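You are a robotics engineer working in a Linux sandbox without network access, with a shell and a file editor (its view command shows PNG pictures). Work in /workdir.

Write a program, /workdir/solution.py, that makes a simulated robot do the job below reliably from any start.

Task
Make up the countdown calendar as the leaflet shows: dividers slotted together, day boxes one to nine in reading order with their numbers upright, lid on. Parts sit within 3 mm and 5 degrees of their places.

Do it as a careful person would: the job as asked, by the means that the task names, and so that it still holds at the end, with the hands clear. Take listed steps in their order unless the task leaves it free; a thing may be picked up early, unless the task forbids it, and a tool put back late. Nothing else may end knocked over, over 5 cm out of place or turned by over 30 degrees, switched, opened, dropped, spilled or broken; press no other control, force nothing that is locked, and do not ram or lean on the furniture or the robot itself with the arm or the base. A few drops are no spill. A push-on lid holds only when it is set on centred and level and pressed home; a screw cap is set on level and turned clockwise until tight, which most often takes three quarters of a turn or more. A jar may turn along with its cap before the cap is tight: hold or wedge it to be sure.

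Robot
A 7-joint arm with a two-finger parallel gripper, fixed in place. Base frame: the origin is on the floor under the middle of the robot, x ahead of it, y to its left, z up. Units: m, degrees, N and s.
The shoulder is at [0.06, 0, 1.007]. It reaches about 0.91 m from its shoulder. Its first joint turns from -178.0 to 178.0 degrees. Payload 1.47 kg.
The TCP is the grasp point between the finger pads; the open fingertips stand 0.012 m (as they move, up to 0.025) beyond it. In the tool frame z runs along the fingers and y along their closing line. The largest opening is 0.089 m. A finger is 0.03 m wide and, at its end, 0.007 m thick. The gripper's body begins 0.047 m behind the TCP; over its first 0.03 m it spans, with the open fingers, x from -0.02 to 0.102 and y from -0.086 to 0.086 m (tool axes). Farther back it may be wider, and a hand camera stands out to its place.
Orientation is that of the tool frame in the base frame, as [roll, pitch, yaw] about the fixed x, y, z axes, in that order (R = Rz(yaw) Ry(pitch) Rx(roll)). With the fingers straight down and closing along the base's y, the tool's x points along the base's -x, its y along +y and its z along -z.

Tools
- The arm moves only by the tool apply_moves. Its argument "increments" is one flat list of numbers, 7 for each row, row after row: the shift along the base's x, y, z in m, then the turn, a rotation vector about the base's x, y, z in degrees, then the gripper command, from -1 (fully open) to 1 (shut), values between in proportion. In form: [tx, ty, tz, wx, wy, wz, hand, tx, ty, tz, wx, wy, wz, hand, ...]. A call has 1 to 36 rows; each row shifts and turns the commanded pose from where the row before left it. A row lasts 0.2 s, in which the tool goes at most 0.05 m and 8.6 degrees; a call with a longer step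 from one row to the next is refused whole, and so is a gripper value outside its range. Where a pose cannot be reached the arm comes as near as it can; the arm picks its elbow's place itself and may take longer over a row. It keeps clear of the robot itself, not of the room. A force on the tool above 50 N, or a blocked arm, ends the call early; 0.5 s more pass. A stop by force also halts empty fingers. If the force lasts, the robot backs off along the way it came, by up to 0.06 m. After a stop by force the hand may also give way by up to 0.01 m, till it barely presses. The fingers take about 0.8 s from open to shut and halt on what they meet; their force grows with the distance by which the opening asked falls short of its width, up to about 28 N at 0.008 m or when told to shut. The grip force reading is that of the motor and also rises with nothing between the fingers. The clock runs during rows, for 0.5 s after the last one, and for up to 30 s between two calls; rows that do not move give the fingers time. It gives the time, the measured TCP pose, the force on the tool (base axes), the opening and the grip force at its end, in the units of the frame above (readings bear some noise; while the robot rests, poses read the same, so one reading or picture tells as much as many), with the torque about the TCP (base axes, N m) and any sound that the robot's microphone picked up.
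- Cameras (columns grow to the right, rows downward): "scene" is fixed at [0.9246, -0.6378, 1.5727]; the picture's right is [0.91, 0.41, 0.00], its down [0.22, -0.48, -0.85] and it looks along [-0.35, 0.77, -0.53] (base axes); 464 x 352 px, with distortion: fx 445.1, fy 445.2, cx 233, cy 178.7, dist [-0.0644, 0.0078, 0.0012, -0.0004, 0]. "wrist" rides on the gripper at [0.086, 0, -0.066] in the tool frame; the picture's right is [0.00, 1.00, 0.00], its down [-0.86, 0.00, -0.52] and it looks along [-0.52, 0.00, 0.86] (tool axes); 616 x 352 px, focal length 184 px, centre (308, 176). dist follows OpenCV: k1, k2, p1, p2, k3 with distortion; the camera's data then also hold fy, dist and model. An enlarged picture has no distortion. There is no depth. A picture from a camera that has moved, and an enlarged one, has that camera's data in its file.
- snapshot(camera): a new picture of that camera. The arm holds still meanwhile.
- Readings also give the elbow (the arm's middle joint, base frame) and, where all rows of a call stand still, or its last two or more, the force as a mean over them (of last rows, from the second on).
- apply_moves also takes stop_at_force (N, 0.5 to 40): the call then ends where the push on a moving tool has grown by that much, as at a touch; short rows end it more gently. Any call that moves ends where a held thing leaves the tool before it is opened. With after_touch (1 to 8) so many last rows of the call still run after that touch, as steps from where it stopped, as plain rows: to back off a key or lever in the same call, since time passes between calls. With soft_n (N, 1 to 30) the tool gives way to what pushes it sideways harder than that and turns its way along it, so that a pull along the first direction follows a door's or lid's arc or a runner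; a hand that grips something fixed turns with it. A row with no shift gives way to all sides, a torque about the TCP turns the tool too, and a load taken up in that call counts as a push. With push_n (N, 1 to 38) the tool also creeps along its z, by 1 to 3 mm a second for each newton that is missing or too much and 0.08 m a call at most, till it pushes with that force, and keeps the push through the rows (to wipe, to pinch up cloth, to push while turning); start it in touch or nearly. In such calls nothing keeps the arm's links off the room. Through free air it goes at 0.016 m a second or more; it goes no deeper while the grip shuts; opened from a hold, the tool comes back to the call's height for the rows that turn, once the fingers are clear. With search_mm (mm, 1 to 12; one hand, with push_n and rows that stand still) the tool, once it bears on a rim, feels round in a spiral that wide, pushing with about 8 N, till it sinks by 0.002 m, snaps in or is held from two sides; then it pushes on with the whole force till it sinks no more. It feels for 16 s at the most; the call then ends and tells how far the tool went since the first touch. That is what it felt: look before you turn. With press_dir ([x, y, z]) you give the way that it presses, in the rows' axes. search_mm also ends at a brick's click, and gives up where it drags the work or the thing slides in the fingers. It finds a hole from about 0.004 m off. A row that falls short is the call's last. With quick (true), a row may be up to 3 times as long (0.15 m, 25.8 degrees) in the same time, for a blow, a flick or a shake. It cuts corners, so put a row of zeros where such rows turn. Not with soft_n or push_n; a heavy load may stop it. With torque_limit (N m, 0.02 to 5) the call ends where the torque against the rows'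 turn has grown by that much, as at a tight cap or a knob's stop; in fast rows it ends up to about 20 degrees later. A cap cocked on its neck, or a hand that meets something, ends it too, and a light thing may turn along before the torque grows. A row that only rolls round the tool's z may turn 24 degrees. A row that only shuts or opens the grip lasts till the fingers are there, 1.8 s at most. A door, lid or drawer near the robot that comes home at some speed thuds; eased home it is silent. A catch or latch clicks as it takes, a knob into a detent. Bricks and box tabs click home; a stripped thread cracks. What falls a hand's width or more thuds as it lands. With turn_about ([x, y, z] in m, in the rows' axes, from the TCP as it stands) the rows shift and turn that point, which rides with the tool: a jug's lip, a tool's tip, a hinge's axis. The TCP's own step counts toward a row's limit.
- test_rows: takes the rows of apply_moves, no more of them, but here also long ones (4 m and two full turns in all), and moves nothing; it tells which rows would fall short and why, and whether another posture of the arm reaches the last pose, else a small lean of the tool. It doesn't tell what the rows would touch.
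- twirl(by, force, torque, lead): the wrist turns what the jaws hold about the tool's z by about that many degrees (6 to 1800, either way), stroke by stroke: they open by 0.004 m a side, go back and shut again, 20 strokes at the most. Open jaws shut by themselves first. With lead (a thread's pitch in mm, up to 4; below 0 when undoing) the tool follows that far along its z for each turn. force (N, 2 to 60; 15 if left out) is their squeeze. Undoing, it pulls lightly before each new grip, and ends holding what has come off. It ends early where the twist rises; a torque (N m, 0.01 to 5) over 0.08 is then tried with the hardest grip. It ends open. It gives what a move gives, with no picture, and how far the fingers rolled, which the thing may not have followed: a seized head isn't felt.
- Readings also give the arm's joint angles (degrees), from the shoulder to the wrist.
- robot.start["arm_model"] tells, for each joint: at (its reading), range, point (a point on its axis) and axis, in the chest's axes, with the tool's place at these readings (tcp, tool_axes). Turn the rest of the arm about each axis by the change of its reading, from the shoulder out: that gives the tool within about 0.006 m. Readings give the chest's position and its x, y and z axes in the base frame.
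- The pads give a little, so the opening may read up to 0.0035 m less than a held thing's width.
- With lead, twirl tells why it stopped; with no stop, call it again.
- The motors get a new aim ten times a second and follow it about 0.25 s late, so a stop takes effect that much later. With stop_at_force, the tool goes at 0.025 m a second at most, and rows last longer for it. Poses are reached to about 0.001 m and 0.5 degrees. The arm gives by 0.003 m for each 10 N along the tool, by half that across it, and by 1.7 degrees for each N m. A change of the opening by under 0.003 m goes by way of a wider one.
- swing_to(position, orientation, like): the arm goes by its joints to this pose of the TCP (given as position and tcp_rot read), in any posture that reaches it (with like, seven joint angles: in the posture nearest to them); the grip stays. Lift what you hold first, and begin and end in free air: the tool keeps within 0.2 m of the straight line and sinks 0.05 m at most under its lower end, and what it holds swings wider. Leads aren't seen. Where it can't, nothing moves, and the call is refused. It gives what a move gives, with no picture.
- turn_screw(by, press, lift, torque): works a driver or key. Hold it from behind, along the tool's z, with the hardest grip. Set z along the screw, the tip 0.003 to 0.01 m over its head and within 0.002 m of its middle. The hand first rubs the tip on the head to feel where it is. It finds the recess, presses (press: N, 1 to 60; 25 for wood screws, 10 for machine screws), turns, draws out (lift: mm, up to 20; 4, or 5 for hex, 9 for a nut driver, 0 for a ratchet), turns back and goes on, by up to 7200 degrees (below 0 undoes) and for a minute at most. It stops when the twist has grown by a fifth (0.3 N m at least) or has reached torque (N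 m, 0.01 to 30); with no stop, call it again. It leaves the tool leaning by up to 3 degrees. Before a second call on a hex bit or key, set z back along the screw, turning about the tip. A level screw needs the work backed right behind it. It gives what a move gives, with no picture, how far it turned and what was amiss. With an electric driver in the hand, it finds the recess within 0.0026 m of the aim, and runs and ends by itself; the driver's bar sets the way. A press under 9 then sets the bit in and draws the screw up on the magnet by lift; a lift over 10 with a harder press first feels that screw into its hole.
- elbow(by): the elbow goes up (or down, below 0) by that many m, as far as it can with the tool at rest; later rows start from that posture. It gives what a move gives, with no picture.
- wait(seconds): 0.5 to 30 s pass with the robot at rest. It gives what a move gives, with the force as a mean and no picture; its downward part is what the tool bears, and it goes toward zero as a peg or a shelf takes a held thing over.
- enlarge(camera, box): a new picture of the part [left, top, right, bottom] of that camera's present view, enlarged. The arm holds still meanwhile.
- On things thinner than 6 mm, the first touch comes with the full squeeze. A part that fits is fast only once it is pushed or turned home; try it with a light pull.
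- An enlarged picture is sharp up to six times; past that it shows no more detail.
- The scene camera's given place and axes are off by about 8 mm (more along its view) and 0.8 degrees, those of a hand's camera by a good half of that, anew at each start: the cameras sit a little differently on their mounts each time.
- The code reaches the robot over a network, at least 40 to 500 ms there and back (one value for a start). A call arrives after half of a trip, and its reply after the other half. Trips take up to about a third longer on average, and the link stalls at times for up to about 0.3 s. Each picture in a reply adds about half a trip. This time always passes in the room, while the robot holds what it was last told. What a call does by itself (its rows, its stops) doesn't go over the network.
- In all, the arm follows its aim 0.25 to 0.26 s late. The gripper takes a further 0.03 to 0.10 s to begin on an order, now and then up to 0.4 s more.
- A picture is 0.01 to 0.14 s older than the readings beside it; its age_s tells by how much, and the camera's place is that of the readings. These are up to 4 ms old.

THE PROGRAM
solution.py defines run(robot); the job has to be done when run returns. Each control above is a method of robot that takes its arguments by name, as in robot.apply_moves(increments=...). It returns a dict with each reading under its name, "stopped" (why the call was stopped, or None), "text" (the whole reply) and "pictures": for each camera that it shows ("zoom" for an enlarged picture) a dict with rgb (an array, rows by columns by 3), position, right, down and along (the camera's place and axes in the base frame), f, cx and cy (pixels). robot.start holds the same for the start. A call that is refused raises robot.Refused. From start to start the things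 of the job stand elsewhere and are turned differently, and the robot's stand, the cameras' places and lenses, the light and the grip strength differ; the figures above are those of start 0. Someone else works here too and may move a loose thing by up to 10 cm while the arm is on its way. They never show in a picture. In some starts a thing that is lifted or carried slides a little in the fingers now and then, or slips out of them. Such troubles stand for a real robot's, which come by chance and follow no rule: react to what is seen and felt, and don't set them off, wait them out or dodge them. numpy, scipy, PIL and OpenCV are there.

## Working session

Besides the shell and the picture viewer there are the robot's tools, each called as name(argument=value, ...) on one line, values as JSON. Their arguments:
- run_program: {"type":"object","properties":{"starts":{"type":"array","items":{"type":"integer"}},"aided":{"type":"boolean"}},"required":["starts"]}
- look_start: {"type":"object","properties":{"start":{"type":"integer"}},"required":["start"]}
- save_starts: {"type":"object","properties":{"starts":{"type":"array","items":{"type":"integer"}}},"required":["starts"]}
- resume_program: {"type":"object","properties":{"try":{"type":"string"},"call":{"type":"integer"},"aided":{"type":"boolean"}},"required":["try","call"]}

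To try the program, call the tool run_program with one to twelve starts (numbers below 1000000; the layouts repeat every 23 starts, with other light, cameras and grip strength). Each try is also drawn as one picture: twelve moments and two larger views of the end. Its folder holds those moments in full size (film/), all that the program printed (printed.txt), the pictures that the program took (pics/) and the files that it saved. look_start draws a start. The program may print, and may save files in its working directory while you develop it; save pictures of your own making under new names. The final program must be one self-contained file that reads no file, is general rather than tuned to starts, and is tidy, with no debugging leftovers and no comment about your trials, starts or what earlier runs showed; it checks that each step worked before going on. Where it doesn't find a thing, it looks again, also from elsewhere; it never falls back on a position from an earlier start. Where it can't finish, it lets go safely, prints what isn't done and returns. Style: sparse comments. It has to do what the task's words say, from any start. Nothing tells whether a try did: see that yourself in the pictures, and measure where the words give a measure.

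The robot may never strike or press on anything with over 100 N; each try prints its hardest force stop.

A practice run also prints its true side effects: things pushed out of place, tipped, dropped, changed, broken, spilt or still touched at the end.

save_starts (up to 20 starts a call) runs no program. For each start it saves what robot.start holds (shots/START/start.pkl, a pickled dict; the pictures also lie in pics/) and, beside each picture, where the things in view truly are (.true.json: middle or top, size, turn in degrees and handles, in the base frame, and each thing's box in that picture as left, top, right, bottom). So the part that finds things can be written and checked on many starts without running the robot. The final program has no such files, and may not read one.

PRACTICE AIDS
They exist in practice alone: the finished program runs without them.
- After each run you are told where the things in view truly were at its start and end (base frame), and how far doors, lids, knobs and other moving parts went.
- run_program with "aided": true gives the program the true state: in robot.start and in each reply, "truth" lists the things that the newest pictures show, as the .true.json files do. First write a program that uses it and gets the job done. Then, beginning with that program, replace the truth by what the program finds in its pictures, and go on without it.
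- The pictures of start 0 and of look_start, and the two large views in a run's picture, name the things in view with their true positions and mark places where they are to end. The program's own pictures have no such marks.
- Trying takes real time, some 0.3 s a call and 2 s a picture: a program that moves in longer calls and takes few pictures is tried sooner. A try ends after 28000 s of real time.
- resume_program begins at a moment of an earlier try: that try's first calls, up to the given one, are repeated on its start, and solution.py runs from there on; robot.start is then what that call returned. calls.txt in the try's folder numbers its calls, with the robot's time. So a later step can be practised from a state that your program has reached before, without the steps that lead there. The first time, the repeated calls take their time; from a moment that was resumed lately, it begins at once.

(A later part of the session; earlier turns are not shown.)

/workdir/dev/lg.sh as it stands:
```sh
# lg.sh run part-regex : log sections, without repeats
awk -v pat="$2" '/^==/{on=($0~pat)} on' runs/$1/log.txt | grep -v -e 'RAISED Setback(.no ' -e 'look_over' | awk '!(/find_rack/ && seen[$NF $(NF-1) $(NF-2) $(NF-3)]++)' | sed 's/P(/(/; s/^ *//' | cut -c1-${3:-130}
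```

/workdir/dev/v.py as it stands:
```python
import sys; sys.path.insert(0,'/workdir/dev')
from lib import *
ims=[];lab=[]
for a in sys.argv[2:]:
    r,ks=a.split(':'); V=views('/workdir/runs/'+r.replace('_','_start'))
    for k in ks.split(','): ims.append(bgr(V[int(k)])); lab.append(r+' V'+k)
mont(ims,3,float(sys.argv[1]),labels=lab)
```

run_program(starts=[68,69,70,71,72,73,74,75,76,77], aided=true)

```text
start 68: the program ran to its end; ended at 966 s after 538 calls; force stops 0; side effects: none; picture: runs/044_start68/film.png
truly, at the start (base frame, m): calendar case middle [0.439, 0.402, 0.779], turned -44.0 degrees; divider middle [0.302, 0.569, 0.771], turned -44.0 degrees; divider middle [0.357, 0.627, 0.771], turned -44.0 degrees; divider middle [0.274, 0.54, 0.771], turned -44.0 degrees; divider middle [0.33, 0.598, 0.771], turned -44.0 degrees; day box middle [0.319, 0.336, 0.77], turned -11.0 degrees; day box middle [0.264, 0.729, 0.77], turned 82.0 degrees; day box middle [0.507, 0.161, 0.77], turned 119.0 degrees; day box middle [0.176, 0.391, 0.769], turned 157.0 degrees; day box middle [0.361, 0.208, 0.768], turned 160.0 degrees; day box middle [0.468, 0.554, 0.77], turned -124.0 degrees; day box middle [0.141, 0.691, 0.766], turned 141.0 degrees; day box middle [0.594, 0.073, 0.77], turned 122.0 degrees; day box middle [0.199, 0.657, 0.77], turned 137.0 degrees; calendar lid middle [0.759, 0.217, 0.76], turned -170.0 degrees; project board middle [0.425, 0.387, 0.744], turned -44.0 degrees
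truly, at the end (base frame, m): calendar case middle [0.439, 0.403, 0.779], turned -44.0 degrees; divider middle [0.457, 0.421, 0.773], turned 136.0 degrees; divider middle [0.422, 0.385, 0.773], turned 136.0 degrees; divider middle [0.422, 0.421, 0.789], turned 46.0 degrees; divider middle [0.33, 0.597, 0.771], turned -43.0 degrees; day box middle [0.319, 0.336, 0.77], turned -11.0 degrees; day box middle [0.264, 0.729, 0.77], turned 82.0 degrees; day box middle [0.507, 0.161, 0.77], turned 119.0 degrees; day box middle [0.176, 0.391, 0.769], turned 157.0 degrees; day box middle [0.361, 0.208, 0.768], turned 160.0 degrees; day box middle [0.468, 0.554, 0.77], turned -124.0 degrees; day box middle [0.141, 0.691, 0.766], turned 141.0 degrees; day box middle [0.594, 0.073, 0.77], turned 122.0 degrees; day box middle [0.199, 0.657, 0.77], turned 137.0 degrees; calendar lid middle [0.759, 0.217, 0.76], turned -170.0 degrees; project board middle [0.425, 0.387, 0.744], turned -44.0 degrees
a brown divider does not sit right
=> a brown divider True
a brown divider slipped out of the fingers
a brown divider has to be grasped anew
=> a brown divider True
a grey divider slipped out of the fingers
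a grey divider slipped out of the fingers
a grey divider has to be grasped anew
a grey divider does not sit right
a grey divider does not sit right
a grey divider does not sit right
a grey divider does not sit right
=> a grey divider False
Not done: a grey divider, a grey divider.

start 69: the program ran to its end; ended at 710 s after 400 calls; force stops 0; side effects: none; picture: runs/044_start69/film.png
truly, at the start (base frame, m): calendar case middle [0.428, 0.456, 0.779], turned -45.0 degrees; divider middle [0.293, 0.626, 0.771], turned -45.0 degrees; divider middle [0.35, 0.682, 0.771], turned -45.0 degrees; divider middle [0.265, 0.598, 0.771], turned -45.0 degrees; divider middle [0.322, 0.654, 0.771], turned -45.0 degrees; day box middle [0.463, 0.156, 0.769], turned 33.0 degrees; day box middle [0.067, 0.663, 0.768], turned 44.0 degrees; day box middle [0.518, 0.561, 0.77], turned 169.0 degrees; day box middle [0.149, 0.586, 0.77], turned 54.0 degrees; day box middle [0.587, 0.12, 0.77], turned 59.0 degrees; day box middle [0.35, 0.267, 0.769], turned -87.0 degrees; day box middle [0.158, 0.687, 0.77], turned 135.0 degrees; day box middle [0.581, 0.428, 0.77], turned 120.0 degrees; day box middle [0.233, 0.763, 0.77], turned 132.0 degrees; calendar lid middle [0.742, 0.294, 0.76], turned 80.0 degrees; project board middle [0.414, 0.442, 0.744], turned -45.0 degrees
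truly, at the end (base frame, m): calendar case middle [0.426, 0.457, 0.779], turned -45.0 degrees; divider middle [0.444, 0.475, 0.773], turned -46.0 degrees; divider middle [0.409, 0.44, 0.773], turned -45.0 degrees; divider middle [0.409, 0.476, 0.773], turned -135.0 degrees; divider middle [0.444, 0.44, 0.773], turned -135.0 degrees; day box middle [0.463, 0.156, 0.769], turned 33.0 degrees; day box middle [0.067, 0.663, 0.768], turned 44.0 degrees; day box middle [0.518, 0.561, 0.77], turned 169.0 degrees; day box middle [0.149, 0.586, 0.77], turned 54.0 degrees; day box middle [0.587, 0.12, 0.77], turned 59.0 degrees; day box middle [0.35, 0.267, 0.769], turned -87.0 degrees; day box middle [0.158, 0.687, 0.77], turned 135.0 degrees; day box middle [0.581, 0.428, 0.77], turned 120.0 degrees; day box middle [0.233, 0.763, 0.77], turned 132.0 degrees; calendar lid middle [0.742, 0.294, 0.76], turned 80.0 degrees; project board middle [0.414, 0.442, 0.744], turned -45.0 degrees
a brown divider slipped out of the fingers
=> a brown divider True
a brown divider slipped out of the fingers
a brown divider has to be grasped anew
=> a brown divider True
a grey divider slipped out of the fingers
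a grey divider has to be grasped anew
=> a grey divider True
a grey divider slipped out of the fingers
a move was stopped: the arm fell short
a move was stopped: the arm fell short
a move was stopped: the arm fell short
=> a grey divider True
The calendar is made up.

start 70: the program ran to its end; ended at 505 s after 274 calls; force stops 0; side effects: none; picture: runs/044_start70/film.png
truly, at the start (base frame, m): calendar case middle [0.392, 0.491, 0.779], turned -45.0 degrees; divider middle [0.258, 0.661, 0.771], turned -45.0 degrees; divider middle [0.315, 0.718, 0.771], turned -45.0 degrees; divider middle [0.23, 0.633, 0.771], turned -45.0 degrees; divider middle [0.286, 0.689, 0.771], turned -45.0 degrees; day box middle [0.508, 0.146, 0.77], turned -52.0 degrees; day box middle [0.026, 0.708, 0.767], turned 151.0 degrees; day box middle [0.597, 0.119, 0.767], turned 146.0 degrees; day box middle [0.16, 0.454, 0.769], turned 0.0 degrees; day box middle [0.679, 0.209, 0.768], turned -115.0 degrees; day box middle [0.291, 0.396, 0.77], turned -4.0 degrees; day box middle [0.088, 0.569, 0.77], turned 30.0 degrees; day box middle [0.372, 0.284, 0.77], turned -130.0 degrees; day box middle [0.204, 0.792, 0.77], turned 177.0 degrees; calendar lid middle [0.632, 0.365, 0.76], turned -46.0 degrees
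truly, at the end (base frame, m): calendar case middle [0.393, 0.491, 0.779], turned -45.0 degrees; divider middle [0.41, 0.509, 0.773], turned -45.0 degrees; divider middle [0.376, 0.473, 0.773], turned -45.0 degrees; divider middle [0.386, 0.503, 0.797], turned -121.0 degrees; divider middle [0.292, 0.695, 0.771], turned -45.0 degrees; day box middle [0.508, 0.146, 0.77], turned -52.0 degrees; day box middle [0.026, 0.708, 0.767], turned 151.0 degrees; day box middle [0.597, 0.119, 0.767], turned 146.0 degrees; day box middle [0.16, 0.454, 0.769], turned 0.0 degrees; day box middle [0.679, 0.209, 0.768], turned -115.0 degrees; day box middle [0.291, 0.396, 0.77], turned -4.0 degrees; day box middle [0.088, 0.569, 0.77], turned 30.0 degrees; day box middle [0.372, 0.284, 0.77], turned -130.0 degrees; calendar lid middle [0.632, 0.365, 0.76], turned -46.0 degrees; project board middle [0.378, 0.477, 0.744], turned -45.0 degrees; card stand middle [0.279, 0.681, 0.758], turned -45.0 degrees
a brown divider slipped out of the fingers
=> a brown divider True
a brown divider slipped out of the fingers
a move was stopped: the arm fell short
a move was stopped: the arm fell short
a move was stopped: the arm fell short
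=> a brown divider True
a grey divider slipped out of the fingers
the fingers could not get round a grey divider
the fingers could not get round a grey divider
the fingers could not get round a grey divider
the fingers could not get round a grey divider
the fingers could not get round a grey divider
the fingers could not get round a grey divider
=> a grey divider False
Not done: a grey divider, a grey divider.

start 71: the program ran to its end; ended at 519 s after 299 calls; force stops 0; side effects: none; picture: runs/044_start71/film.png
truly, at the start (base frame, m): calendar case middle [0.392, 0.421, 0.779], turned -45.0 degrees; divider middle [0.258, 0.59, 0.771], turned -45.0 degrees; divider middle [0.315, 0.647, 0.771], turned -45.0 degrees; divider middle [0.23, 0.562, 0.771], turned -45.0 degrees; divider middle [0.286, 0.619, 0.771], turned -45.0 degrees; day box middle [0.409, 0.185, 0.77], turned -164.0 degrees; day box middle [0.226, 0.346, 0.77], turned 51.0 degrees; day box middle [0.523, 0.338, 0.77], turned -5.0 degrees; day box middle [0.246, 0.444, 0.77], turned -48.0 degrees; day box middle [0.575, 0.429, 0.77], turned 174.0 degrees; day box middle [0.469, 0.518, 0.77], turned 37.0 degrees; day box middle [0.119, 0.529, 0.77], turned 161.0 degrees; day box middle [0.474, 0.067, 0.768], turned -60.0 degrees; day box middle [0.307, 0.755, 0.762], turned 47.0 degrees; calendar lid middle [0.659, 0.256, 0.76], turned 0.0 degrees; project board middle [0.378, 0.407, 0.744], turned -45.0 degrees
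truly, at the end (base frame, m): calendar case middle [0.392, 0.421, 0.779], turned -45.0 degrees; divider middle [0.41, 0.439, 0.773], turned -45.0 degrees; divider middle [0.375, 0.403, 0.773], turned -45.0 degrees; divider middle [0.375, 0.439, 0.773], turned -135.0 degrees; divider middle [0.41, 0.404, 0.773], turned -135.0 degrees; day box middle [0.409, 0.185, 0.77], turned -164.0 degrees; day box middle [0.226, 0.346, 0.77], turned 51.0 degrees; day box middle [0.523, 0.338, 0.77], turned -5.0 degrees; day box middle [0.246, 0.444, 0.77], turned -48.0 degrees; day box middle [0.575, 0.429, 0.77], turned 174.0 degrees; day box middle [0.469, 0.518, 0.77], turned 37.0 degrees; day box middle [0.119, 0.529, 0.77], turned 161.0 degrees; day box middle [0.474, 0.067, 0.768], turned -60.0 degrees; day box middle [0.307, 0.755, 0.762], turned 47.0 degrees; calendar lid middle [0.659, 0.256, 0.76], turned 0.0 degrees; project board middle [0.378, 0.407, 0.744], turned -45.0 degrees
a brown divider slipped out of the fingers
=> a brown divider True
a brown divider slipped out of the fingers
=> a brown divider True
a grey divider slipped out of the fingers
a grey divider has to be grasped anew
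=> a grey divider True
a grey divider slipped out of the fingers
=> a grey divider True
The calendar is made up.

start 72: the program ran to its end; ended at 1005 s after 542 calls; force stops 0; side effects: none; picture: runs/044_start72/film.png
truly, at the start (base frame, m): calendar case middle [0.286, 0.456, 0.779], turned -45.0 degrees; divider middle [0.152, 0.626, 0.771], turned -45.0 degrees; divider middle [0.209, 0.682, 0.771], turned -45.0 degrees; divider middle [0.124, 0.598, 0.771], turned -45.0 degrees; divider middle [0.18, 0.654, 0.771], turned -45.0 degrees; day box middle [0.185, 0.323, 0.77], turned -161.0 degrees; day box middle [0.142, 0.788, 0.77], turned 105.0 degrees; day box middle [0.54, 0.389, 0.77], turned 160.0 degrees; day box middle [0.054, 0.526, 0.77], turned 82.0 degrees; day box middle [0.307, 0.256, 0.77], turned 148.0 degrees; day box middle [0.446, 0.293, 0.77], turned -129.0 degrees; day box middle [-0.049, 0.606, 0.77], turned 168.0 degrees; day box middle [0.378, 0.581, 0.768], turned 101.0 degrees; day box middle [0.007, 0.771, 0.767], turned -85.0 degrees; calendar lid middle [0.505, 0.117, 0.76], turned 6.0 degrees; project board middle [0.272, 0.442, 0.744], turned -45.0 degrees
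truly, at the end (base frame, m): calendar case middle [0.281, 0.454, 0.779], turned -44.0 degrees; divider middle [0.264, 0.436, 0.773], turned 136.0 degrees; divider middle [0.299, 0.472, 0.773], turned -44.0 degrees; divider middle [0.3, 0.437, 0.773], turned -134.0 degrees; divider middle [0.263, 0.472, 0.773], turned -134.0 degrees; day box middle [0.185, 0.323, 0.77], turned -161.0 degrees; day box middle [0.142, 0.788, 0.77], turned 105.0 degrees; day box middle [0.54, 0.389, 0.77], turned 160.0 degrees; day box middle [0.054, 0.526, 0.77], turned 82.0 degrees; day box middle [0.307, 0.256, 0.77], turned 148.0 degrees; day box middle [0.446, 0.293, 0.77], turned -129.0 degrees; day box middle [-0.049, 0.606, 0.77], turned 168.0 degrees; day box middle [0.378, 0.581, 0.768], turned 101.0 degrees; day box middle [0.007, 0.771, 0.767], turned -85.0 degrees; calendar lid middle [0.505, 0.117, 0.76], turned 6.0 degrees; project board middle [0.272, 0.442, 0.744], turned -45.0 degrees
a brown divider slipped out of the fingers
=> a brown divider True
a brown divider slipped out of the fingers
a brown divider has to be grasped anew
=> a brown divider True
a grey divider is no longer where it was seen
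a grey divider slipped out of the fingers
a grey divider has to be grasped anew
=> a grey divider True
a grey divider slipped out of the fingers
=> a grey divider True
The calendar is made up.

start 73: the program ran to its end; ended at 618 s after 352 calls; force stops 0; side effects: none; picture: runs/044_start73/film.png
truly, at the start (base frame, m): calendar case middle [0.525, 0.07, 0.779], turned -90.0 degrees; divider middle [0.55, 0.285, 0.771], turned -90.0 degrees; divider middle [0.63, 0.285, 0.771], turned -90.0 degrees; divider middle [0.51, 0.285, 0.771], turned -90.0 degrees; divider middle [0.59, 0.285, 0.771], turned -90.0 degrees; day box middle [0.332, -0.241, 0.768], turned 52.0 degrees; day box middle [0.339, 0.439, 0.77], turned -37.0 degrees; day box middle [0.679, -0.002, 0.768], turned -159.0 degrees; day box middle [0.387, -0.099, 0.77], turned 65.0 degrees; day box middle [0.328, 0.038, 0.768], turned 14.0 degrees; day box middle [0.648, -0.127, 0.77], turned 70.0 degrees; day box middle [0.372, 0.279, 0.77], turned -12.0 degrees; day box middle [0.426, -0.274, 0.77], turned -8.0 degrees; day box middle [0.449, 0.445, 0.77], turned 91.0 degrees; calendar lid middle [0.568, -0.271, 0.76], turned -26.0 degrees; project board middle [0.505, 0.07, 0.744], turned -90.0 degrees
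truly, at the end (base frame, m): calendar case middle [0.525, 0.071, 0.779], turned -90.0 degrees; divider middle [0.551, 0.071, 0.773], turned -90.0 degrees; divider middle [0.5, 0.071, 0.773], turned -90.0 degrees; divider middle [0.525, 0.096, 0.773], turned -180.0 degrees; divider middle [0.526, 0.045, 0.773], turned 180.0 degrees; day box middle [0.332, -0.241, 0.768], turned 52.0 degrees; day box middle [0.339, 0.439, 0.77], turned -37.0 degrees; day box middle [0.679, -0.002, 0.768], turned -159.0 degrees; day box middle [0.387, -0.099, 0.77], turned 65.0 degrees; day box middle [0.328, 0.038, 0.768], turned 14.0 degrees; day box middle [0.648, -0.127, 0.77], turned 70.0 degrees; day box middle [0.372, 0.279, 0.77], turned -12.0 degrees; day box middle [0.426, -0.274, 0.77], turned -8.0 degrees; day box middle [0.449, 0.445, 0.77], turned 91.0 degrees; calendar lid middle [0.568, -0.271, 0.76], turned -26.0 degrees; project board middle [0.505, 0.07, 0.744], turned -90.0 degrees
a brown divider slipped out of the fingers
=> a brown divider True
a brown divider slipped out of the fingers
=> a brown divider True
a grey divider slipped out of the fingers
=> a grey divider True
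a grey divider slipped out of the fingers
a grey divider has to be grasped anew
=> a grey divider True
The calendar is made up.

start 74: the program ran to its end; ended at 983 s after 577 calls; force stops 0; side effects: none; picture: runs/044_start74/film.png
truly, at the start (base frame, m): calendar case middle [0.463, 0.279, 0.779], turned -45.0 degrees; divider middle [0.329, 0.449, 0.771], turned -45.0 degrees; divider middle [0.385, 0.506, 0.771], turned -45.0 degrees; divider middle [0.301, 0.421, 0.771], turned -45.0 degrees; divider middle [0.357, 0.477, 0.771], turned -45.0 degrees; day box middle [0.542, -0.011, 0.77], turned -28.0 degrees; day box middle [0.423, 0.641, 0.762], turned 46.0 degrees; day box middle [0.613, 0.23, 0.77], turned 21.0 degrees; day box middle [0.086, 0.464, 0.769], turned -18.0 degrees; day box middle [0.626, -0.086, 0.77], turned -14.0 degrees; day box middle [0.489, 0.097, 0.77], turned 160.0 degrees; day box middle [0.33, 0.213, 0.77], turned -67.0 degrees; day box middle [0.376, 0.133, 0.77], turned -121.0 degrees; day box middle [0.204, 0.335, 0.77], turned 70.0 degrees; calendar lid middle [0.742, 0.139, 0.76], turned 34.0 degrees; project board middle [0.449, 0.265, 0.744], turned -45.0 degrees
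truly, at the end (base frame, m): calendar case middle [0.466, 0.28, 0.779], turned -45.0 degrees; divider middle [0.483, 0.297, 0.773], turned 135.0 degrees; divider middle [0.448, 0.262, 0.773], turned 135.0 degrees; divider middle [0.448, 0.297, 0.773], turned -135.0 degrees; divider middle [0.482, 0.261, 0.801], turned 45.0 degrees; day box middle [0.542, -0.011, 0.77], turned -28.0 degrees; day box middle [0.423, 0.641, 0.762], turned 46.0 degrees; day box middle [0.613, 0.23, 0.77], turned 21.0 degrees; day box middle [0.086, 0.465, 0.769], turned -18.0 degrees; day box middle [0.627, -0.086, 0.77], turned -14.0 degrees; day box middle [0.489, 0.097, 0.77], turned 160.0 degrees; day box middle [0.33, 0.213, 0.77], turned -67.0 degrees; day box middle [0.376, 0.133, 0.77], turned -121.0 degrees; day box middle [0.204, 0.335, 0.77], turned 70.0 degrees; calendar lid middle [0.742, 0.139, 0.76], turned 34.0 degrees; project board middle [0.449, 0.265, 0.744], turned -45.0 degrees
a brown divider slipped out of the fingers
=> a brown divider True
a brown divider slipped out of the fingers
=> a brown divider True
a grey divider slipped out of the fingers
a grey divider has to be grasped anew
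=> a grey divider True
a move was stopped: the arm fell short
a grey divider slipped out of the fingers
a grey divider has to be grasped anew
a grey divider does not sit right
a move was stopped: stopped in row 3: the force on the tool changed by as much as was asked; the commanded pose now lies on the row's line, as far along as the tool got
a move was stopped: stopped in row 2: the force on the tool changed by as much as was asked; the commanded pose now lies on the row's line, as far along as the tool got
a move was stopped: stopped in row 2: the force on the tool changed by as much as was asked; the commanded pose now lies on the row's line, as far along as the tool got
=> a grey divider False
Not done: a grey divider.

start 75: the program ran to its end; ended at 119 s after 69 calls; force stops 0; side effects: none; picture: runs/044_start75/film.png
truly, at the start (base frame, m): calendar case middle [0.354, 0.295, 0.779], turned -44.0 degrees; divider middle [0.258, 0.59, 0.771], turned -45.0 degrees; divider middle [0.315, 0.647, 0.771], turned -45.0 degrees; divider middle [0.23, 0.562, 0.771], turned -45.0 degrees; divider middle [0.286, 0.619, 0.771], turned -45.0 degrees; day box middle [0.232, 0.368, 0.77], turned -157.0 degrees; day box middle [0.007, 0.534, 0.768], turned 126.0 degrees; day box middle [0.624, 0.334, 0.77], turned -69.0 degrees; day box middle [0.171, 0.419, 0.77], turned 37.0 degrees; day box middle [0.569, 0.093, 0.77], turned -149.0 degrees; day box middle [0.512, 0.521, 0.768], turned 88.0 degrees; day box middle [0.101, 0.559, 0.77], turned -48.0 degrees; day box middle [0.521, 0.36, 0.77], turned -166.0 degrees; day box middle [0.141, 0.699, 0.77], turned 126.0 degrees; calendar lid middle [0.706, 0.185, 0.76], turned 1.0 degrees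; project board middle [0.378, 0.407, 0.744], turned -45.0 degrees
truly, at the end (base frame, m): calendar case middle [0.354, 0.295, 0.779], turned -44.0 degrees; divider middle [0.309, 0.506, 0.769], turned -95.0 degrees; divider middle [0.315, 0.647, 0.771], turned -45.0 degrees; divider middle [0.23, 0.563, 0.771], turned -45.0 degrees; divider middle [0.287, 0.619, 0.771], turned -45.0 degrees; day box middle [0.232, 0.368, 0.77], turned -157.0 degrees; day box middle [0.007, 0.534, 0.768], turned 126.0 degrees; day box middle [0.624, 0.334, 0.77], turned -69.0 degrees; day box middle [0.171, 0.419, 0.77], turned 37.0 degrees; day box middle [0.569, 0.093, 0.77], turned -149.0 degrees; day box middle [0.512, 0.521, 0.768], turned 88.0 degrees; day box middle [0.101, 0.559, 0.77], turned -48.0 degrees; day box middle [0.521, 0.36, 0.77], turned -166.0 degrees; day box middle [0.141, 0.699, 0.77], turned 126.0 degrees; calendar lid middle [0.706, 0.185, 0.76], turned 1.0 degrees; project board middle [0.378, 0.407, 0.744], turned -45.0 degrees
a brown divider slipped out of the fingers
=> a brown divider False
Not done: a brown divider, a brown divider, a grey divider, a grey divider.

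start 76: the program ran to its end; ended at 648 s after 363 calls; force stops 0; side effects: none; picture: runs/044_start76/film.png
truly, at the start (base frame, m): calendar case middle [0.397, 0.415, 0.779], turned -46.0 degrees; divider middle [0.267, 0.588, 0.771], turned -46.0 degrees; divider middle [0.325, 0.643, 0.771], turned -46.0 degrees; divider middle [0.238, 0.561, 0.771], turned -46.0 degrees; divider middle [0.296, 0.616, 0.771], turned -46.0 degrees; day box middle [0.413, 0.159, 0.77], turned -40.0 degrees; day box middle [0.223, 0.439, 0.77], turned 75.0 degrees; day box middle [0.476, 0.292, 0.77], turned 170.0 degrees; day box middle [0.488, 0.505, 0.77], turned 76.0 degrees; day box middle [0.496, 0.082, 0.77], turned 67.0 degrees; day box middle [0.566, 0.452, 0.769], turned 176.0 degrees; day box middle [0.366, 0.248, 0.77], turned 176.0 degrees; day box middle [0.241, 0.34, 0.77], turned -110.0 degrees; day box middle [0.036, 0.583, 0.77], turned -164.0 degrees; calendar lid middle [0.642, 0.205, 0.76], turned 19.0 degrees; project board middle [0.383, 0.401, 0.744], turned -46.0 degrees
truly, at the end (base frame, m): calendar case middle [0.397, 0.415, 0.779], turned -46.0 degrees; divider middle [0.415, 0.433, 0.773], turned 134.0 degrees; divider middle [0.379, 0.399, 0.773], turned 134.0 degrees; divider middle [0.248, 0.508, 0.753], turned -54.0 degrees; divider middle [0.3, 0.613, 0.771], turned -43.0 degrees; day box middle [0.413, 0.159, 0.77], turned -40.0 degrees; day box middle [0.223, 0.439, 0.77], turned 75.0 degrees; day box middle [0.476, 0.292, 0.77], turned 170.0 degrees; day box middle [0.488, 0.505, 0.77], turned 76.0 degrees; day box middle [0.496, 0.082, 0.77], turned 67.0 degrees; day box middle [0.566, 0.452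, 0.769], turned 176.0 degrees; day box middle [0.366, 0.248, 0.77], turned 176.0 degrees; day box middle [0.241, 0.34, 0.77], turned -110.0 degrees; day box middle [0.036, 0.583, 0.77], turned -164.0 degrees; calendar lid middle [0.642, 0.205, 0.76], turned 19.0 degrees; card stand middle [0.286, 0.598, 0.758], turned -43.0 degrees
a brown divider slipped out of the fingers
=> a brown divider True
a brown divider slipped out of the fingers
a brown divider has to be grasped anew
=> a brown divider True
a grey divider slipped out of the fingers
the fingers met something on their way to a grey divider
the fingers met something on their way to a grey divider
the fingers met something on their way to a grey divider
the fingers could not get round a grey divider
the fingers met something on their way to a grey divider
the fingers met something on their way to a grey divider
=> a grey divider False
Not done: a grey divider, a grey divider.

start 77: the program ran to its end; ended at 574 s after 344 calls; force stops 0; side effects: none; picture: runs/044_start77/film.png
truly, at the start (base frame, m): calendar case middle [0.286, 0.456, 0.779], turned -45.0 degrees; divider middle [0.152, 0.626, 0.771], turned -45.0 degrees; divider middle [0.209, 0.682, 0.771], turned -45.0 degrees; divider middle [0.124, 0.598, 0.771], turned -45.0 degrees; divider middle [0.18, 0.654, 0.771], turned -45.0 degrees; day box middle [0.421, 0.337, 0.77], turned 62.0 degrees; day box middle [0.018, 0.68, 0.77], turned -63.0 degrees; day box middle [0.349, 0.609, 0.768], turned -178.0 degrees; day box middle [0.305, 0.281, 0.77], turned -84.0 degrees; day box middle [0.484, 0.113, 0.77], turned -173.0 degrees; day box middle [0.473, 0.238, 0.77], turned -141.0 degrees; day box middle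 [0.04, 0.472, 0.77], turned -16.0 degrees; day box middle [0.383, 0.218, 0.77], turned 25.0 degrees; day box middle [0.083, 0.774, 0.77], turned -6.0 degrees; calendar lid middle [0.586, 0.305, 0.76], turned 129.0 degrees; card stand middle [0.166, 0.64, 0.758], turned -45.0 degrees
truly, at the end (base frame, m): calendar case middle [0.286, 0.456, 0.779], turned -45.0 degrees; divider middle [0.304, 0.473, 0.773], turned -45.0 degrees; divider middle [0.268, 0.438, 0.773], turned -45.0 degrees; divider middle [0.269, 0.473, 0.773], turned -135.0 degrees; divider middle [0.304, 0.437, 0.773], turned 45.0 degrees; day box middle [0.421, 0.337, 0.77], turned 62.0 degrees; day box middle [0.018, 0.68, 0.77], turned -63.0 degrees; day box middle [0.349, 0.609, 0.768], turned -178.0 degrees; day box middle [0.305, 0.281, 0.77], turned -84.0 degrees; day box middle [0.484, 0.113, 0.77], turned -173.0 degrees; day box middle [0.473, 0.238, 0.77], turned -141.0 degrees; day box middle [0.04, 0.472, 0.77], turned -16.0 degrees; day box middle [0.383, 0.218, 0.77], turned 25.0 degrees; day box middle [0.083, 0.774, 0.77], turned -6.0 degrees; calendar lid middle [0.586, 0.305, 0.76], turned 129.0 degrees; project board middle [0.272, 0.442, 0.744], turned -45.0 degrees
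a brown divider slipped out of the fingers
=> a brown divider True
a brown divider slipped out of the fingers
=> a brown divider True
a grey divider slipped out of the fingers
=> a grey divider True
a grey divider slipped out of the fingers
a grey divider has to be grasped anew
=> a grey divider True
The calendar is made up.
```

```bash
cd /workdir && cat src/*.py > solution.py; echo 75; sh dev/lg.sh 044_start75 divider 200; echo; echo 68; sh dev/lg.sh 044_start68 grey 150; echo; echo 70;  sh dev/lg.sh 044_start70 divider 190 | tail -62
```

```text
75
== a brown divider call 20 view 10 t 36.6
find_rack True gbgb
locate (258.0 590.5 787.7 y-45.0 t0.0) ERR [0.0 0.5 -0.3] yaw 0.0 tilt 0.0/0 sup 0.80 V10
choose_grasp 0 (0.0 0.0 5.5 y0.0 t0.0) 2
confirm (258.1 590.4 787.7 y-45.0 t0.0) ERR [0.1 0.4 -0.3] yaw -0.0 tilt 0.0/0 sup 0.99 0.99 V11
pick (0.6 0.0 5.7 y-0.0 t0.1) open 2.3
DROP sight hand at [-171.6 99.3 59.1]
sight RAISED Setback('a brown divider slipped out of the fingers') 
measure ERR [0.2 -0.4 1.2] yaw 11.5 tilt 82.1/80 moved [0.3 -0.1 0.5] sup 0.83 V18
fell_home False
locate (324.9 503.3 772.5 y-84.5 t82.1) ERR [0.2 -0.4 1.2] yaw 11.5 tilt 82.1/80 sup 0.83 V18
choose_grasp 38 (18.1 -22.7 -17.0 y-30.0 t90.0) 34 tumbled slant 18 roll -6
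confirm (324.9 503.3 772.5 y-84.5 t82.1) ERR [0.2 -0.4 1.2] yaw 11.5 tilt 82.1/80 sup 0.44 0.83 V18
pick (21.5 -18.3 -17.0 y-30.2 t90.0) open 34.1
put_aside RAISED Trouble('there is no room to set a brown divider down') 
XX FAILED a brown divider there is no room to set a brown divider down
END calls 69 views 19 cpu 15.7

68
== a grey divider call 227 view 35 t 427
find_rack True g-g-
locate (273.1 539.3 787.5 y-43.5 t0.0) ERR [-0.9 0.3 -0.5] yaw 0.5 tilt 0.0/0 sup 0.88 V35
choose_grasp 0 (0.0 0.0 5.5 y0.0 t0.0) 2
confirm (273.6 539.4 787.5 y-43.5 t0.0) ERR [-0.4 0.4 -0.5] yaw 0.5 tilt 0.0/0 sup 0.99 0.99 V36
pick (-0.0 -0.0 5.7 y0.0 t0.2) open 2.1
DROP sight hand at [-84.4 -4.8 59.3]
sight RAISED Setback('a grey divider slipped out of the fingers') 
measure ERR [0.1 0.3 -0.3] yaw -13.2 tilt 74.6/74 moved [0.5 0.3 0.1] sup 0.84 V43
fell_home False
locate (352.5 497.1 788.2 y-106.2 t74.6) ERR [0.1 0.3 -0.3] yaw -13.2 tilt 74.6/74 sup 0.84 V43
choose_grasp 36.5 (49.1 -25.5 -17.0 y10.0 t90.0) 34 tumbled slant 18 roll -9
confirm (352.5 497.1 788.2 y-106.2 t74.6) ERR [0.1 0.3 -0.3] yaw -13.2 tilt 74.6/74 sup 0.49 0.84 V43
pick (49.5 -25.6 -17.0 y-170.1 t90.0) open 33.2
!! 270 stopped in row 6: the held thing left the tool; the commanded pose is now the measured one open 0
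put_aside RAISED Setback('a grey divider slipped out of the fingers') 
measure ERR [-0.8 0.3 0.6] yaw 16.1 tilt 80.8/82 moved [0.2 0.6 0.9] sup 0.82 V50
fell_home False
locate (371.6 581.9 778.4 y-61.9 t80.8) ERR [-0.8 0.3 0.6] yaw 16.1 tilt 80.8/82 sup 0.82 V50
choose_grasp 35 (45.3 17.3 -17.0 y-40.0 t90.0) 34 tumbled slant 22 roll -64
confirm (371.6 581.9 778.4 y-61.9 t80.8) ERR [-0.8 0.3 0.6] yaw 16.1 tilt 80.8/82 sup 0.50 0.82 V50
pick (42.2 17.0 -17.0 y139.8 t90.0) open 34.1
lower bears: part (-17.0 -75.8 27.3 y5.8 t89.9) F [1.1 0.7 2.3]
put_aside done (-17.0 -75.8 27.3 y5.9 t89.9) slant 44 j7 -0.3 model 0.649
attempt RAISED Setback('a grey divider has to be grasped anew') 
measure ERR [-0.4 -0.3 2.0] yaw -83.7 tilt 90.0/90 moved [0.6 0.2 -2.1] sup 0.81 V54
fell_home False
locate (397.7 334.8 835.0 y137.3 t90.0) ERR [-0.4 -0.3 2.0] yaw -83.7 tilt 90.0/90 sup 0.81 V54
choose_grasp 20 (8.7 -0.0 9.0 y180.0 t20.0) 2 tumbled slant 70 roll -155
confirm (397.7 334.8 835.0 y137.3 t90.0) ERR [-0.4 -0.3 2.0] yaw -83.7 tilt 90.0/90 sup 0.92 0.81 V54
pick (8.6 0.0 9.5 y180.0 t19.7) open 2
lower bears: part (-25.2 0.2 34.1 y90.1 t0.3) F [0.1 0.0 2.4]
thread CAUGHT off seat (0.2 0.2 54.1 y0.1 t0.3)
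caught_side [-1.0 0.0 0.0]
lower bears: part (-24.6 -0.3 34.6 y90.1 t0.1) F [0.1 0.1 3.0]
thread CAUGHT off seat (-0.3 -0.4 54.6 y0.1 t0.1)
caught_side [-1.0 0.0 0.0]
lower bears: part (-24.6 0.5 -3.2 y90.1 t0.2) F [0.1 -0.2 2.3]
thread in off seat (0.5 -0.4 16.8 y0.1 t0.2)
lies_flush False 15.0
seated False ERR [-0.6 35.2 -0.5] yaw -89.8 tilt 0.0/0 sup 0.89 V55
attempt RAISED Setback('a grey divider does not sit right') 
measure ERR [-1.9 -2.5 0.3] yaw 0.5 tilt 0.6/180 moved [-0.4 -0.7 -0.2] sup 0.76 V62
fell_home False
locate (419.2 417.7 806.3 y46.5 t0.6) ERR [-1.9 -2.5 0.3] yaw 0.5 tilt 0.6/180 sup 0.76 V62
choose_grasp 0 (0.0 0.0 10.5 y180.0 t0.0) 2 tumbled slant 1 roll 3
confirm (419.2 417.7 806.3 y46.5 t0.6) ERR [-1.9 -2.5 0.3] yaw 0.5 tilt 0.6/180 sup 0.46 0.76 V62
pick (0.1 0.0 11.3 y-180.0 t0.0) open 1.9
lower bears: part (-25.1 0.5 33.2 y90.1 t0.4) F [0.6 0.2 1.6]
thread CAUGHT off seat (0.5 0.1 53.2 y0.1 t0.4)
caught_side [1.0 0.0 0.0]
lower bears: part (-24.4 0.3 33.7 y90.1 t0.1) F [-0.2 0.8 2.4]
thread CAUGHT off seat (0.3 -0.6 53.7 y0.1 t0.1)
caught_side [1.0 0.0 0.0]
lower bears: part (-25.3 0.0 -3.1 y90.0 t0.3) F [-0.0 -0.1 2.2]
thread in off seat (0.0 0.3 16.9 y0.0 t0.3)
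lies_flush False 14.9
seated False ERR [-1.1 35.0 -0.6] yaw -89.9 tilt 0.0/0 sup 0.92 V63
attempt RAISED Setback('a grey divider does not sit right') 
measure ERR [-1.8 -2.5 0.5] yaw 0.3 tilt 0.4/180 moved [-0.7 -1.2 -0.1] sup 0.76 V70
fell_home False
locate (419.3 418.6 806.5 y-133.7 t0.4) ERR [-1.8 -2.5 0.5] yaw 0.3 tilt 0.4/180 sup 0.76 V70
choose_grasp 0 (0.0 0.0 10.5 y0.0 t0.0) 2 tumbled slant 0 roll 3
confirm (419.3 418.6 806.5 y-133.7 t0.4) ERR [-1.8 -2.5 0.5] yaw 0.3 tilt 0.4/180 sup 0.49 0.76 V70
pick (0.4 0.0 10.8 y-0.0 t0.1) open 1.9
lower bears: part (-25.4 1.2 32.8 y-89.9 t0.4) F [-0.2 -0.5 2.1]
thread CAUGHT off seat (-1.2 -0.4 52.8 y0.1 t0.4)
caught_side [-1.0 0.0 0.0]
lower bears: part (-25.3 -0.2 33.3 y-90.3 t0.1) F [0.6 0.1 1.4]
thread CAUGHT off seat (0.2 -0.3 53.3 y-0.3 t0.1)
caught_side [-1.0 0.0 0.0]
lower bears: part (-25.2 -0.6 -3.3 y-89.8 t0.3) F [0.2 -0.0 2.1]
thread in off seat (0.6 -0.2 16.7 y0.2 t0.3)
lies_flush False 14.9
seated False ERR [-0.7 35.1 -0.3] yaw 90.0 tilt 0.0/0 sup 0.94 V71
attempt RAISED Setback('a grey divider does not sit right') 
measure ERR [-1.2 -0.4 -0.4] yaw 0.3 tilt 0.3/180 moved [-0.5 -0.2 -0.9] sup 0.71 V78
fell_home False
locate (419.8 419.7 805.6 y-133.7 t0.3) ERR [-1.2 -0.4 -0.4] yaw 0.3 tilt 0.3/180 sup 0.71 V78
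choose_grasp 0 (0.0 0.0 10.5 y0.0 t0.0) 2 tumbled slant 0 roll 3
confirm (419.8 419.7 805.6 y-133.7 t0.3) ERR [-1.2 -0.4 -0.4] yaw 0.3 tilt 0.3/180 sup 0.39 0.71 V78
pick (-0.1 -0.0 11.4 y-0.0 t0.1) open 1.9
lower bears: part (-25.0 0.8 32.7 y-89.8 t0.5) F [-0.1 1.0 1.8]
thread CAUGHT off seat (-0.8 -0.0 52.7 y0.2 t0.5)
caught_side [-1.0 0.0 0.0]
lower bears: part (-24.1 0.0 -4.2 y-89.9 t0.2) F [-0.5 0.7 2.2]
thread in off seat (-0.0 0.9 15.8 y0.1 t0.2)
lies_flush False 14.6
seated False ERR [-0.9 34.7 -0.2] yaw -90.0 tilt 0.0/0 sup 0.94 V79
attempt RAISED Setback('a grey divider does not sit right') 
XX FAILED a grey divider too many steps have gone wrong
END calls 538 views 80 cpu 49.7

70
!! short 82 attempt/locate (319.4 707.6 931.2 y-44.5 t20.1) P(319.2 709.3 960.6 y-44.5 t20.2) (54.4 68.4 45.2 27.6 -25.6 78.5 -63.3)
locate RAISED Setback('a move was stopped: the arm fell short') 
!! short 83 attempt/locate (319.5 706.6 938.3 y-44.6 t20.2) P(319.4 707.6 960.6 y-44.5 t20.1) (55.1 68.5 45 25.6 -25.4 79.9 -63.6)
locate RAISED Setback('a move was stopped: the arm fell short') 
!! short 84 attempt/locate (318.6 706.0 944.5 y-44.6 t20.4) P(319.5 706.6 960.6 y-44.6 t20.2) (56.2 68.9 44.4 23.2 -24.9 81.2 -63.9)
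locate RAISED Setback('a move was stopped: the arm fell short') 
measure ERR [0.3 -0.3 -1.4] yaw -0.3 tilt 0.4/0 moved [0.1 -0.6 5.5] sup 0.89 V28
fell_home False
locate (315.2 718.7 786.6 y-45.3 t0.4) ERR [0.3 -0.3 -1.4] yaw -0.3 tilt 0.4/0 sup 0.89 V28
choose_grasp 34 (4.4 -2.1 9.9 y1.1 t15.6) 2 tumbled slant 15 roll -69
confirm (315.2 718.7 786.6 y-45.3 t0.4) ERR [0.3 -0.3 -1.4] yaw -0.3 tilt 0.4/0 sup 0.38 0.89 V28
pick (4.8 -0.0 10.8 y0.0 t9.9) open 2.3
lower bears: part (-0.4 -25.0 -21.6 y0.0 t0.1) F [-0.2 -0.1 2.0]
thread in off seat (-0.4 -0.0 -1.6 y0.0 t0.1)
lies_flush True -2.0
seated True ERR [-35.4 -35.3 -0.0] yaw -0.0 tilt 0.0/0 sup 0.90 V29
== a grey divider call 133 view 30 t 222
find_rack True g-g-
locate (238.0 640.0 787.9 y-45.0 t0.0) ERR [1.0 1.0 -0.1] yaw -0.0 tilt 0.0/0 sup 0.90 V30
choose_grasp 0 (0.0 0.0 5.5 y0.0 t0.0) 2
confirm (236.5 638.7 787.9 y-44.9 t0.0) ERR [-0.5 -0.3 -0.1] yaw 0.1 tilt 0.0/0 sup 1.00 0.99 V31
pick (-0.5 0.0 6.5 y0.0 t0.2) open 2.3
DROP sight hand at [-23.7 1.2 59.6]
sight RAISED Setback('a grey divider slipped out of the fingers') 
measure ERR [-0.2 -0.5 0.9] yaw 10.3 tilt 90.0/87 moved [0.1 -0.0 0.0] sup 0.82 V38
fell_home False
locate (393.5 503.9 797.9 y-109.7 t90.0) ERR [-0.2 -0.5 0.9] yaw 10.3 tilt 90.0/87 sup 0.82 V38
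choose_grasp none
nudge [-24.5 5.3 -12.0] (-5.3 2.1 31.4 y0.4 t0.2)
pick RAISED Setback('the fingers could not get round a grey divider') 
measure ERR [-0.4 -0.7 0.4] yaw 10.3 tilt 90.0/87 moved [-0.1 -0.2 -0.2] sup 0.90 V45
fell_home False
locate (396.3 498.8 797.4 y-109.7 t90.0) ERR [-0.4 -0.7 0.4] yaw 10.3 tilt 90.0/87 sup 0.90 V45
choose_grasp none
nudge [-19.2 3.7 -12.7] (-1.1 1.1 29.7 y0.0 t0.3)
pick RAISED Setback('the fingers could not get round a grey divider') 
measure ERR [-0.4 0.1 0.4] yaw 10.2 tilt 90.0/87 moved [-0.1 -0.4 -0.4] sup 0.84 V52
fell_home False
locate (397.2 497.4 797.4 y-109.8 t90.0) ERR [-0.4 0.1 0.4] yaw 10.2 tilt 90.0/87 sup 0.84 V52
choose_grasp none
nudge [-17.8 3.3 -12.6] (1.3 -0.2 30.6 y-0.3 t0.2)
pick RAISED Setback('the fingers could not get round a grey divider') 
measure ERR [-0.2 0.1 0.2] yaw 10.1 tilt 90.0/87 moved [-0.2 -0.3 -0.3] sup 0.85 V59
fell_home False
locate (398.4 496.4 797.2 y-109.9 t90.0) ERR [-0.2 0.1 0.2] yaw 10.1 tilt 90.0/87 sup 0.85 V59
choose_grasp none
nudge [-16.1 3.5 -12.7] (-0.6 0.2 30.0 y0.1 t0.0)
pick RAISED Setback('the fingers could not get round a grey divider') 
measure ERR [0.0 0.0 0.2] yaw 11.0 tilt 90.0/87 moved [0.1 0.0 -0.5] sup 0.87 V66
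fell_home False
locate (399.6 495.3 797.2 y-110.0 t90.0) ERR [0.0 0.0 0.2] yaw 11.0 tilt 90.0/87 sup 0.87 V66
choose_grasp none
nudge [-14.5 3.5 -12.6] (6.7 -2.1 30.0 y-0.1 t0.3)
pick RAISED Setback('the fingers could not get round a grey divider') 
measure ERR [0.2 -0.7 0.5] yaw 11.0 tilt 90.0/87 moved [-0.2 -0.1 -0.2] sup 0.83 V73
fell_home False
locate (399.8 494.6 797.5 y-110.0 t90.0) ERR [0.2 -0.7 0.5] yaw 11.0 tilt 90.0/87 sup 0.83 V73
choose_grasp none
nudge [-13.9 3.3 -12.5] (8.1 -0.6 29.4 y0.1 t0.3)
pick RAISED Setback('the fingers could not get round a grey divider') 
XX FAILED a grey divider too many steps have gone wrong
END calls 274 views 74 cpu 48.5
```

```bash
cd /workdir && F="grep -v -e ^confirm -e ^fell_home.False -e ^measure.ERR -e ^caught_side"; echo 74; sh dev/lg.sh 044_start74 grey 150 | $F | tail -32; echo; echo 76; sh dev/lg.sh 044_start76 grey 150 | $F; echo 69; grep -h "short" runs/044_start{69,74}/log.txt | grep '!!' | cut -c1-190; python3 dev/v.py 0.7 044_68:48,49,50,52,53,54 044_70:38 044_75:18 044_76:50
```

```text
74
lower bears: part (24.7 -1.3 4.6 y89.9 t0.3) F [-0.1 -1.5 1.8]
thread CAUGHT off seat (-1.3 0.3 24.6 y-0.1 t0.3)
lower bears: part (25.3 -0.9 4.5 y89.7 t0.5) F [-2.5 -1.0 2.5]
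thread CAUGHT off seat (-0.9 -0.3 24.5 y-0.3 t0.5)
lower bears: part (25.3 -0.7 5.0 y90.1 t0.2) F [-2.7 -2.9 2.7]
thread CAUGHT off seat (-0.7 -0.3 25.0 y0.1 t0.2)
lower bears: part (24.5 -0.6 -7.9 y90.1 t0.5) F [0.7 0.8 1.9]
thread in off seat (-0.6 0.5 12.1 y0.1 t0.5)
lies_flush False 31.1
seated False ERR [0.9 -35.1 0.2] yaw -89.9 tilt 0.0/0 sup 0.75 V67
attempt RAISED Setback('a grey divider does not sit right') 
search nothing V71
measure  moved None sup 0.50 V77
search nothing V77
lies_flush RAISED Setback("a move was stopped: stopped in row 3: the force on the tool changed by as much as was asked; the commanded pose now lies on
search nothing V81
search nothing V84
lies_flush False 25.8
seated False ERR [1.6 -0.4 -26.2] yaw 0.4 tilt 0.0/20 sup 0.45 V84
lies_flush False 7.3
seated False ERR [35.7 0.3 0.8] yaw -89.6 tilt 0.0/0 sup 0.45 V84
lies_flush RAISED Setback("a move was stopped: stopped in row 2: the force on the tool changed by as much as was asked; the commanded pose now lies on
measure  moved None sup 0.41 V91
search nothing V91
search nothing V94
lies_flush False 25.3
seated False ERR [1.4 1.3 -26.7] yaw 0.2 tilt 0.0/20 sup 0.39 V94
lies_flush False 8.6
seated False ERR [36.6 0.8 0.3] yaw -89.8 tilt 0.0/0 sup 0.39 V94
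lies_flush RAISED Setback("a move was stopped: stopped in row 2: the force on the tool changed by as much as was asked; the commanded pose now lies on
XX FAILED a grey divider too many steps have gone wrong
END calls 577 views 95 cpu 58.5

76
== a grey divider call 198 view 34 t 342
find_rack True g-g-
locate (238.3 561.1 787.5 y-46.5 t0.0) ERR [-0.7 0.1 -0.5] yaw 0.5 tilt 0.0/0 sup 0.88 V34
choose_grasp 0 (0.0 0.0 5.5 y0.0 t0.0) 2
pick (-0.6 -0.0 5.5 y0.0 t0.1) open 2.3
DROP sight hand at [-131.6 -7.4 59.0]
sight RAISED Setback('a grey divider slipped out of the fingers') 
locate (227.7 504.7 751.0 y126.6 t81.4) ERR [-0.5 -0.7 0.6] yaw -1.5 tilt 98.6/98 sup 0.82 V42
choose_grasp 9 (-4.1 18.5 -17.0 y10.0 t90.0) 34 tumbled slant 12 roll -35
pick RAISED Setback('the fingers met something on their way to a grey divider') 
locate (228.7 503.5 750.6 y126.5 t81.0) ERR [-0.6 0.2 0.2] yaw -1.2 tilt 99.0/98 sup 0.78 V49
choose_grasp 13.5 (-19.1 18.5 -17.0 y10.0 t90.0) 34 tumbled slant 12 roll -34
pick RAISED Setback('the fingers met something on their way to a grey divider') 
locate (229.1 503.6 750.9 y126.4 t82.4) ERR [-0.1 0.3 0.1] yaw -1.3 tilt 97.6/98 sup 0.82 V56
choose_grasp 12 (-34.1 15.5 -17.0 y10.0 t90.0) 34 tumbled slant 11 roll -35
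pick RAISED Setback('the fingers met something on their way to a grey divider') 
locate (228.5 503.5 750.1 y126.2 t80.0) ERR [-0.8 0.1 0.0] yaw -1.0 tilt 100.0/98 sup 0.79 V63
choose_grasp 22.5 (-49.1 18.5 -17.0 y10.0 t90.0) 34 tumbled slant 13 roll -31
nudge [-177.8 -44.9 -56.4] (-159.8 -42.3 -10.0 y90.1 t0.2)
pick RAISED Setback('the fingers could not get round a grey divider') 
locate (234.5 498.2 750.9 y-52.5 t82.6) ERR [0.2 0.1 0.1] yaw -1.5 tilt 97.4/97 sup 0.78 V70
choose_grasp 7.5 (19.1 -15.5 -17.0 y-170.0 t90.0) 34 tumbled slant 11 roll -37
pick RAISED Setback('the fingers met something on their way to a grey divider') 
locate (234.1 498.0 750.2 y-52.6 t80.5) ERR [-0.3 -0.1 0.0] yaw -1.2 tilt 99.5/97 sup 0.82 V77
choose_grasp 9 (4.1 -18.5 -17.0 y-170.0 t90.0) 34 tumbled slant 13 roll -35
pick RAISED Setback('the fingers met something on their way to a grey divider') 
XX FAILED a grey divider too many steps have gone wrong
END calls 363 views 78 cpu 55.4
69
   !! short 315 attempt/locate P(321.5 654.7 922.0 y-45.6 t0.1) P(322.8 656.3 958.4 y-45.7 t0.4) (64.7 65.3 16.6 24 -15 91.5 -63)
   !! short 316 attempt/locate P(321.0 653.3 930.5 y-45.6 t0.4) P(321.5 654.7 958.4 y-45.6 t0.1) (65.5 66.7 15.8 19.7 -14.3 93.9 -63.7)
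   !! short 317 attempt/locate P(320.8 651.2 937.6 y-45.6 t0.4) P(321.0 653.3 958.5 y-45.6 t0.4) (65.3 62.1 11.4 26.8 -9.9 91.1 -63.9)
   !! short 319 attempt/locate P(414.1 432.2 954.1 y-128.5 t11.7) P(415.6 435.0 966.3 y-128.7 t12.0) (50.7 9.5 -0.1 111 0.3 47.7 -1.1)
   !! short 278 attempt/pick P(379.8 454.2 859.9 y-45.2 t0.2) P(378.9 455.3 839.9 y-45.0 t0.0) (175 -71.8 -89.7 99.8 -71.8 87.1 -40.1)
   !! short 284 attempt/locate/search P(350.6 477.6 947.8 y-165.4 t5.7) P(358.6 517.2 974.1 y-151.9 t0.0) (175 -51 -92.3 101 -54.7 76.6 77.8)
   !! short 285 attempt/locate/search/unwind P(351.7 476.6 993.3 y-165.5 t5.7) P(350.6 477.6 1008.4 y-165.4 t5.7) (176 -43.6 -93.3 96.3 -46.6 78.3 73.3)
```

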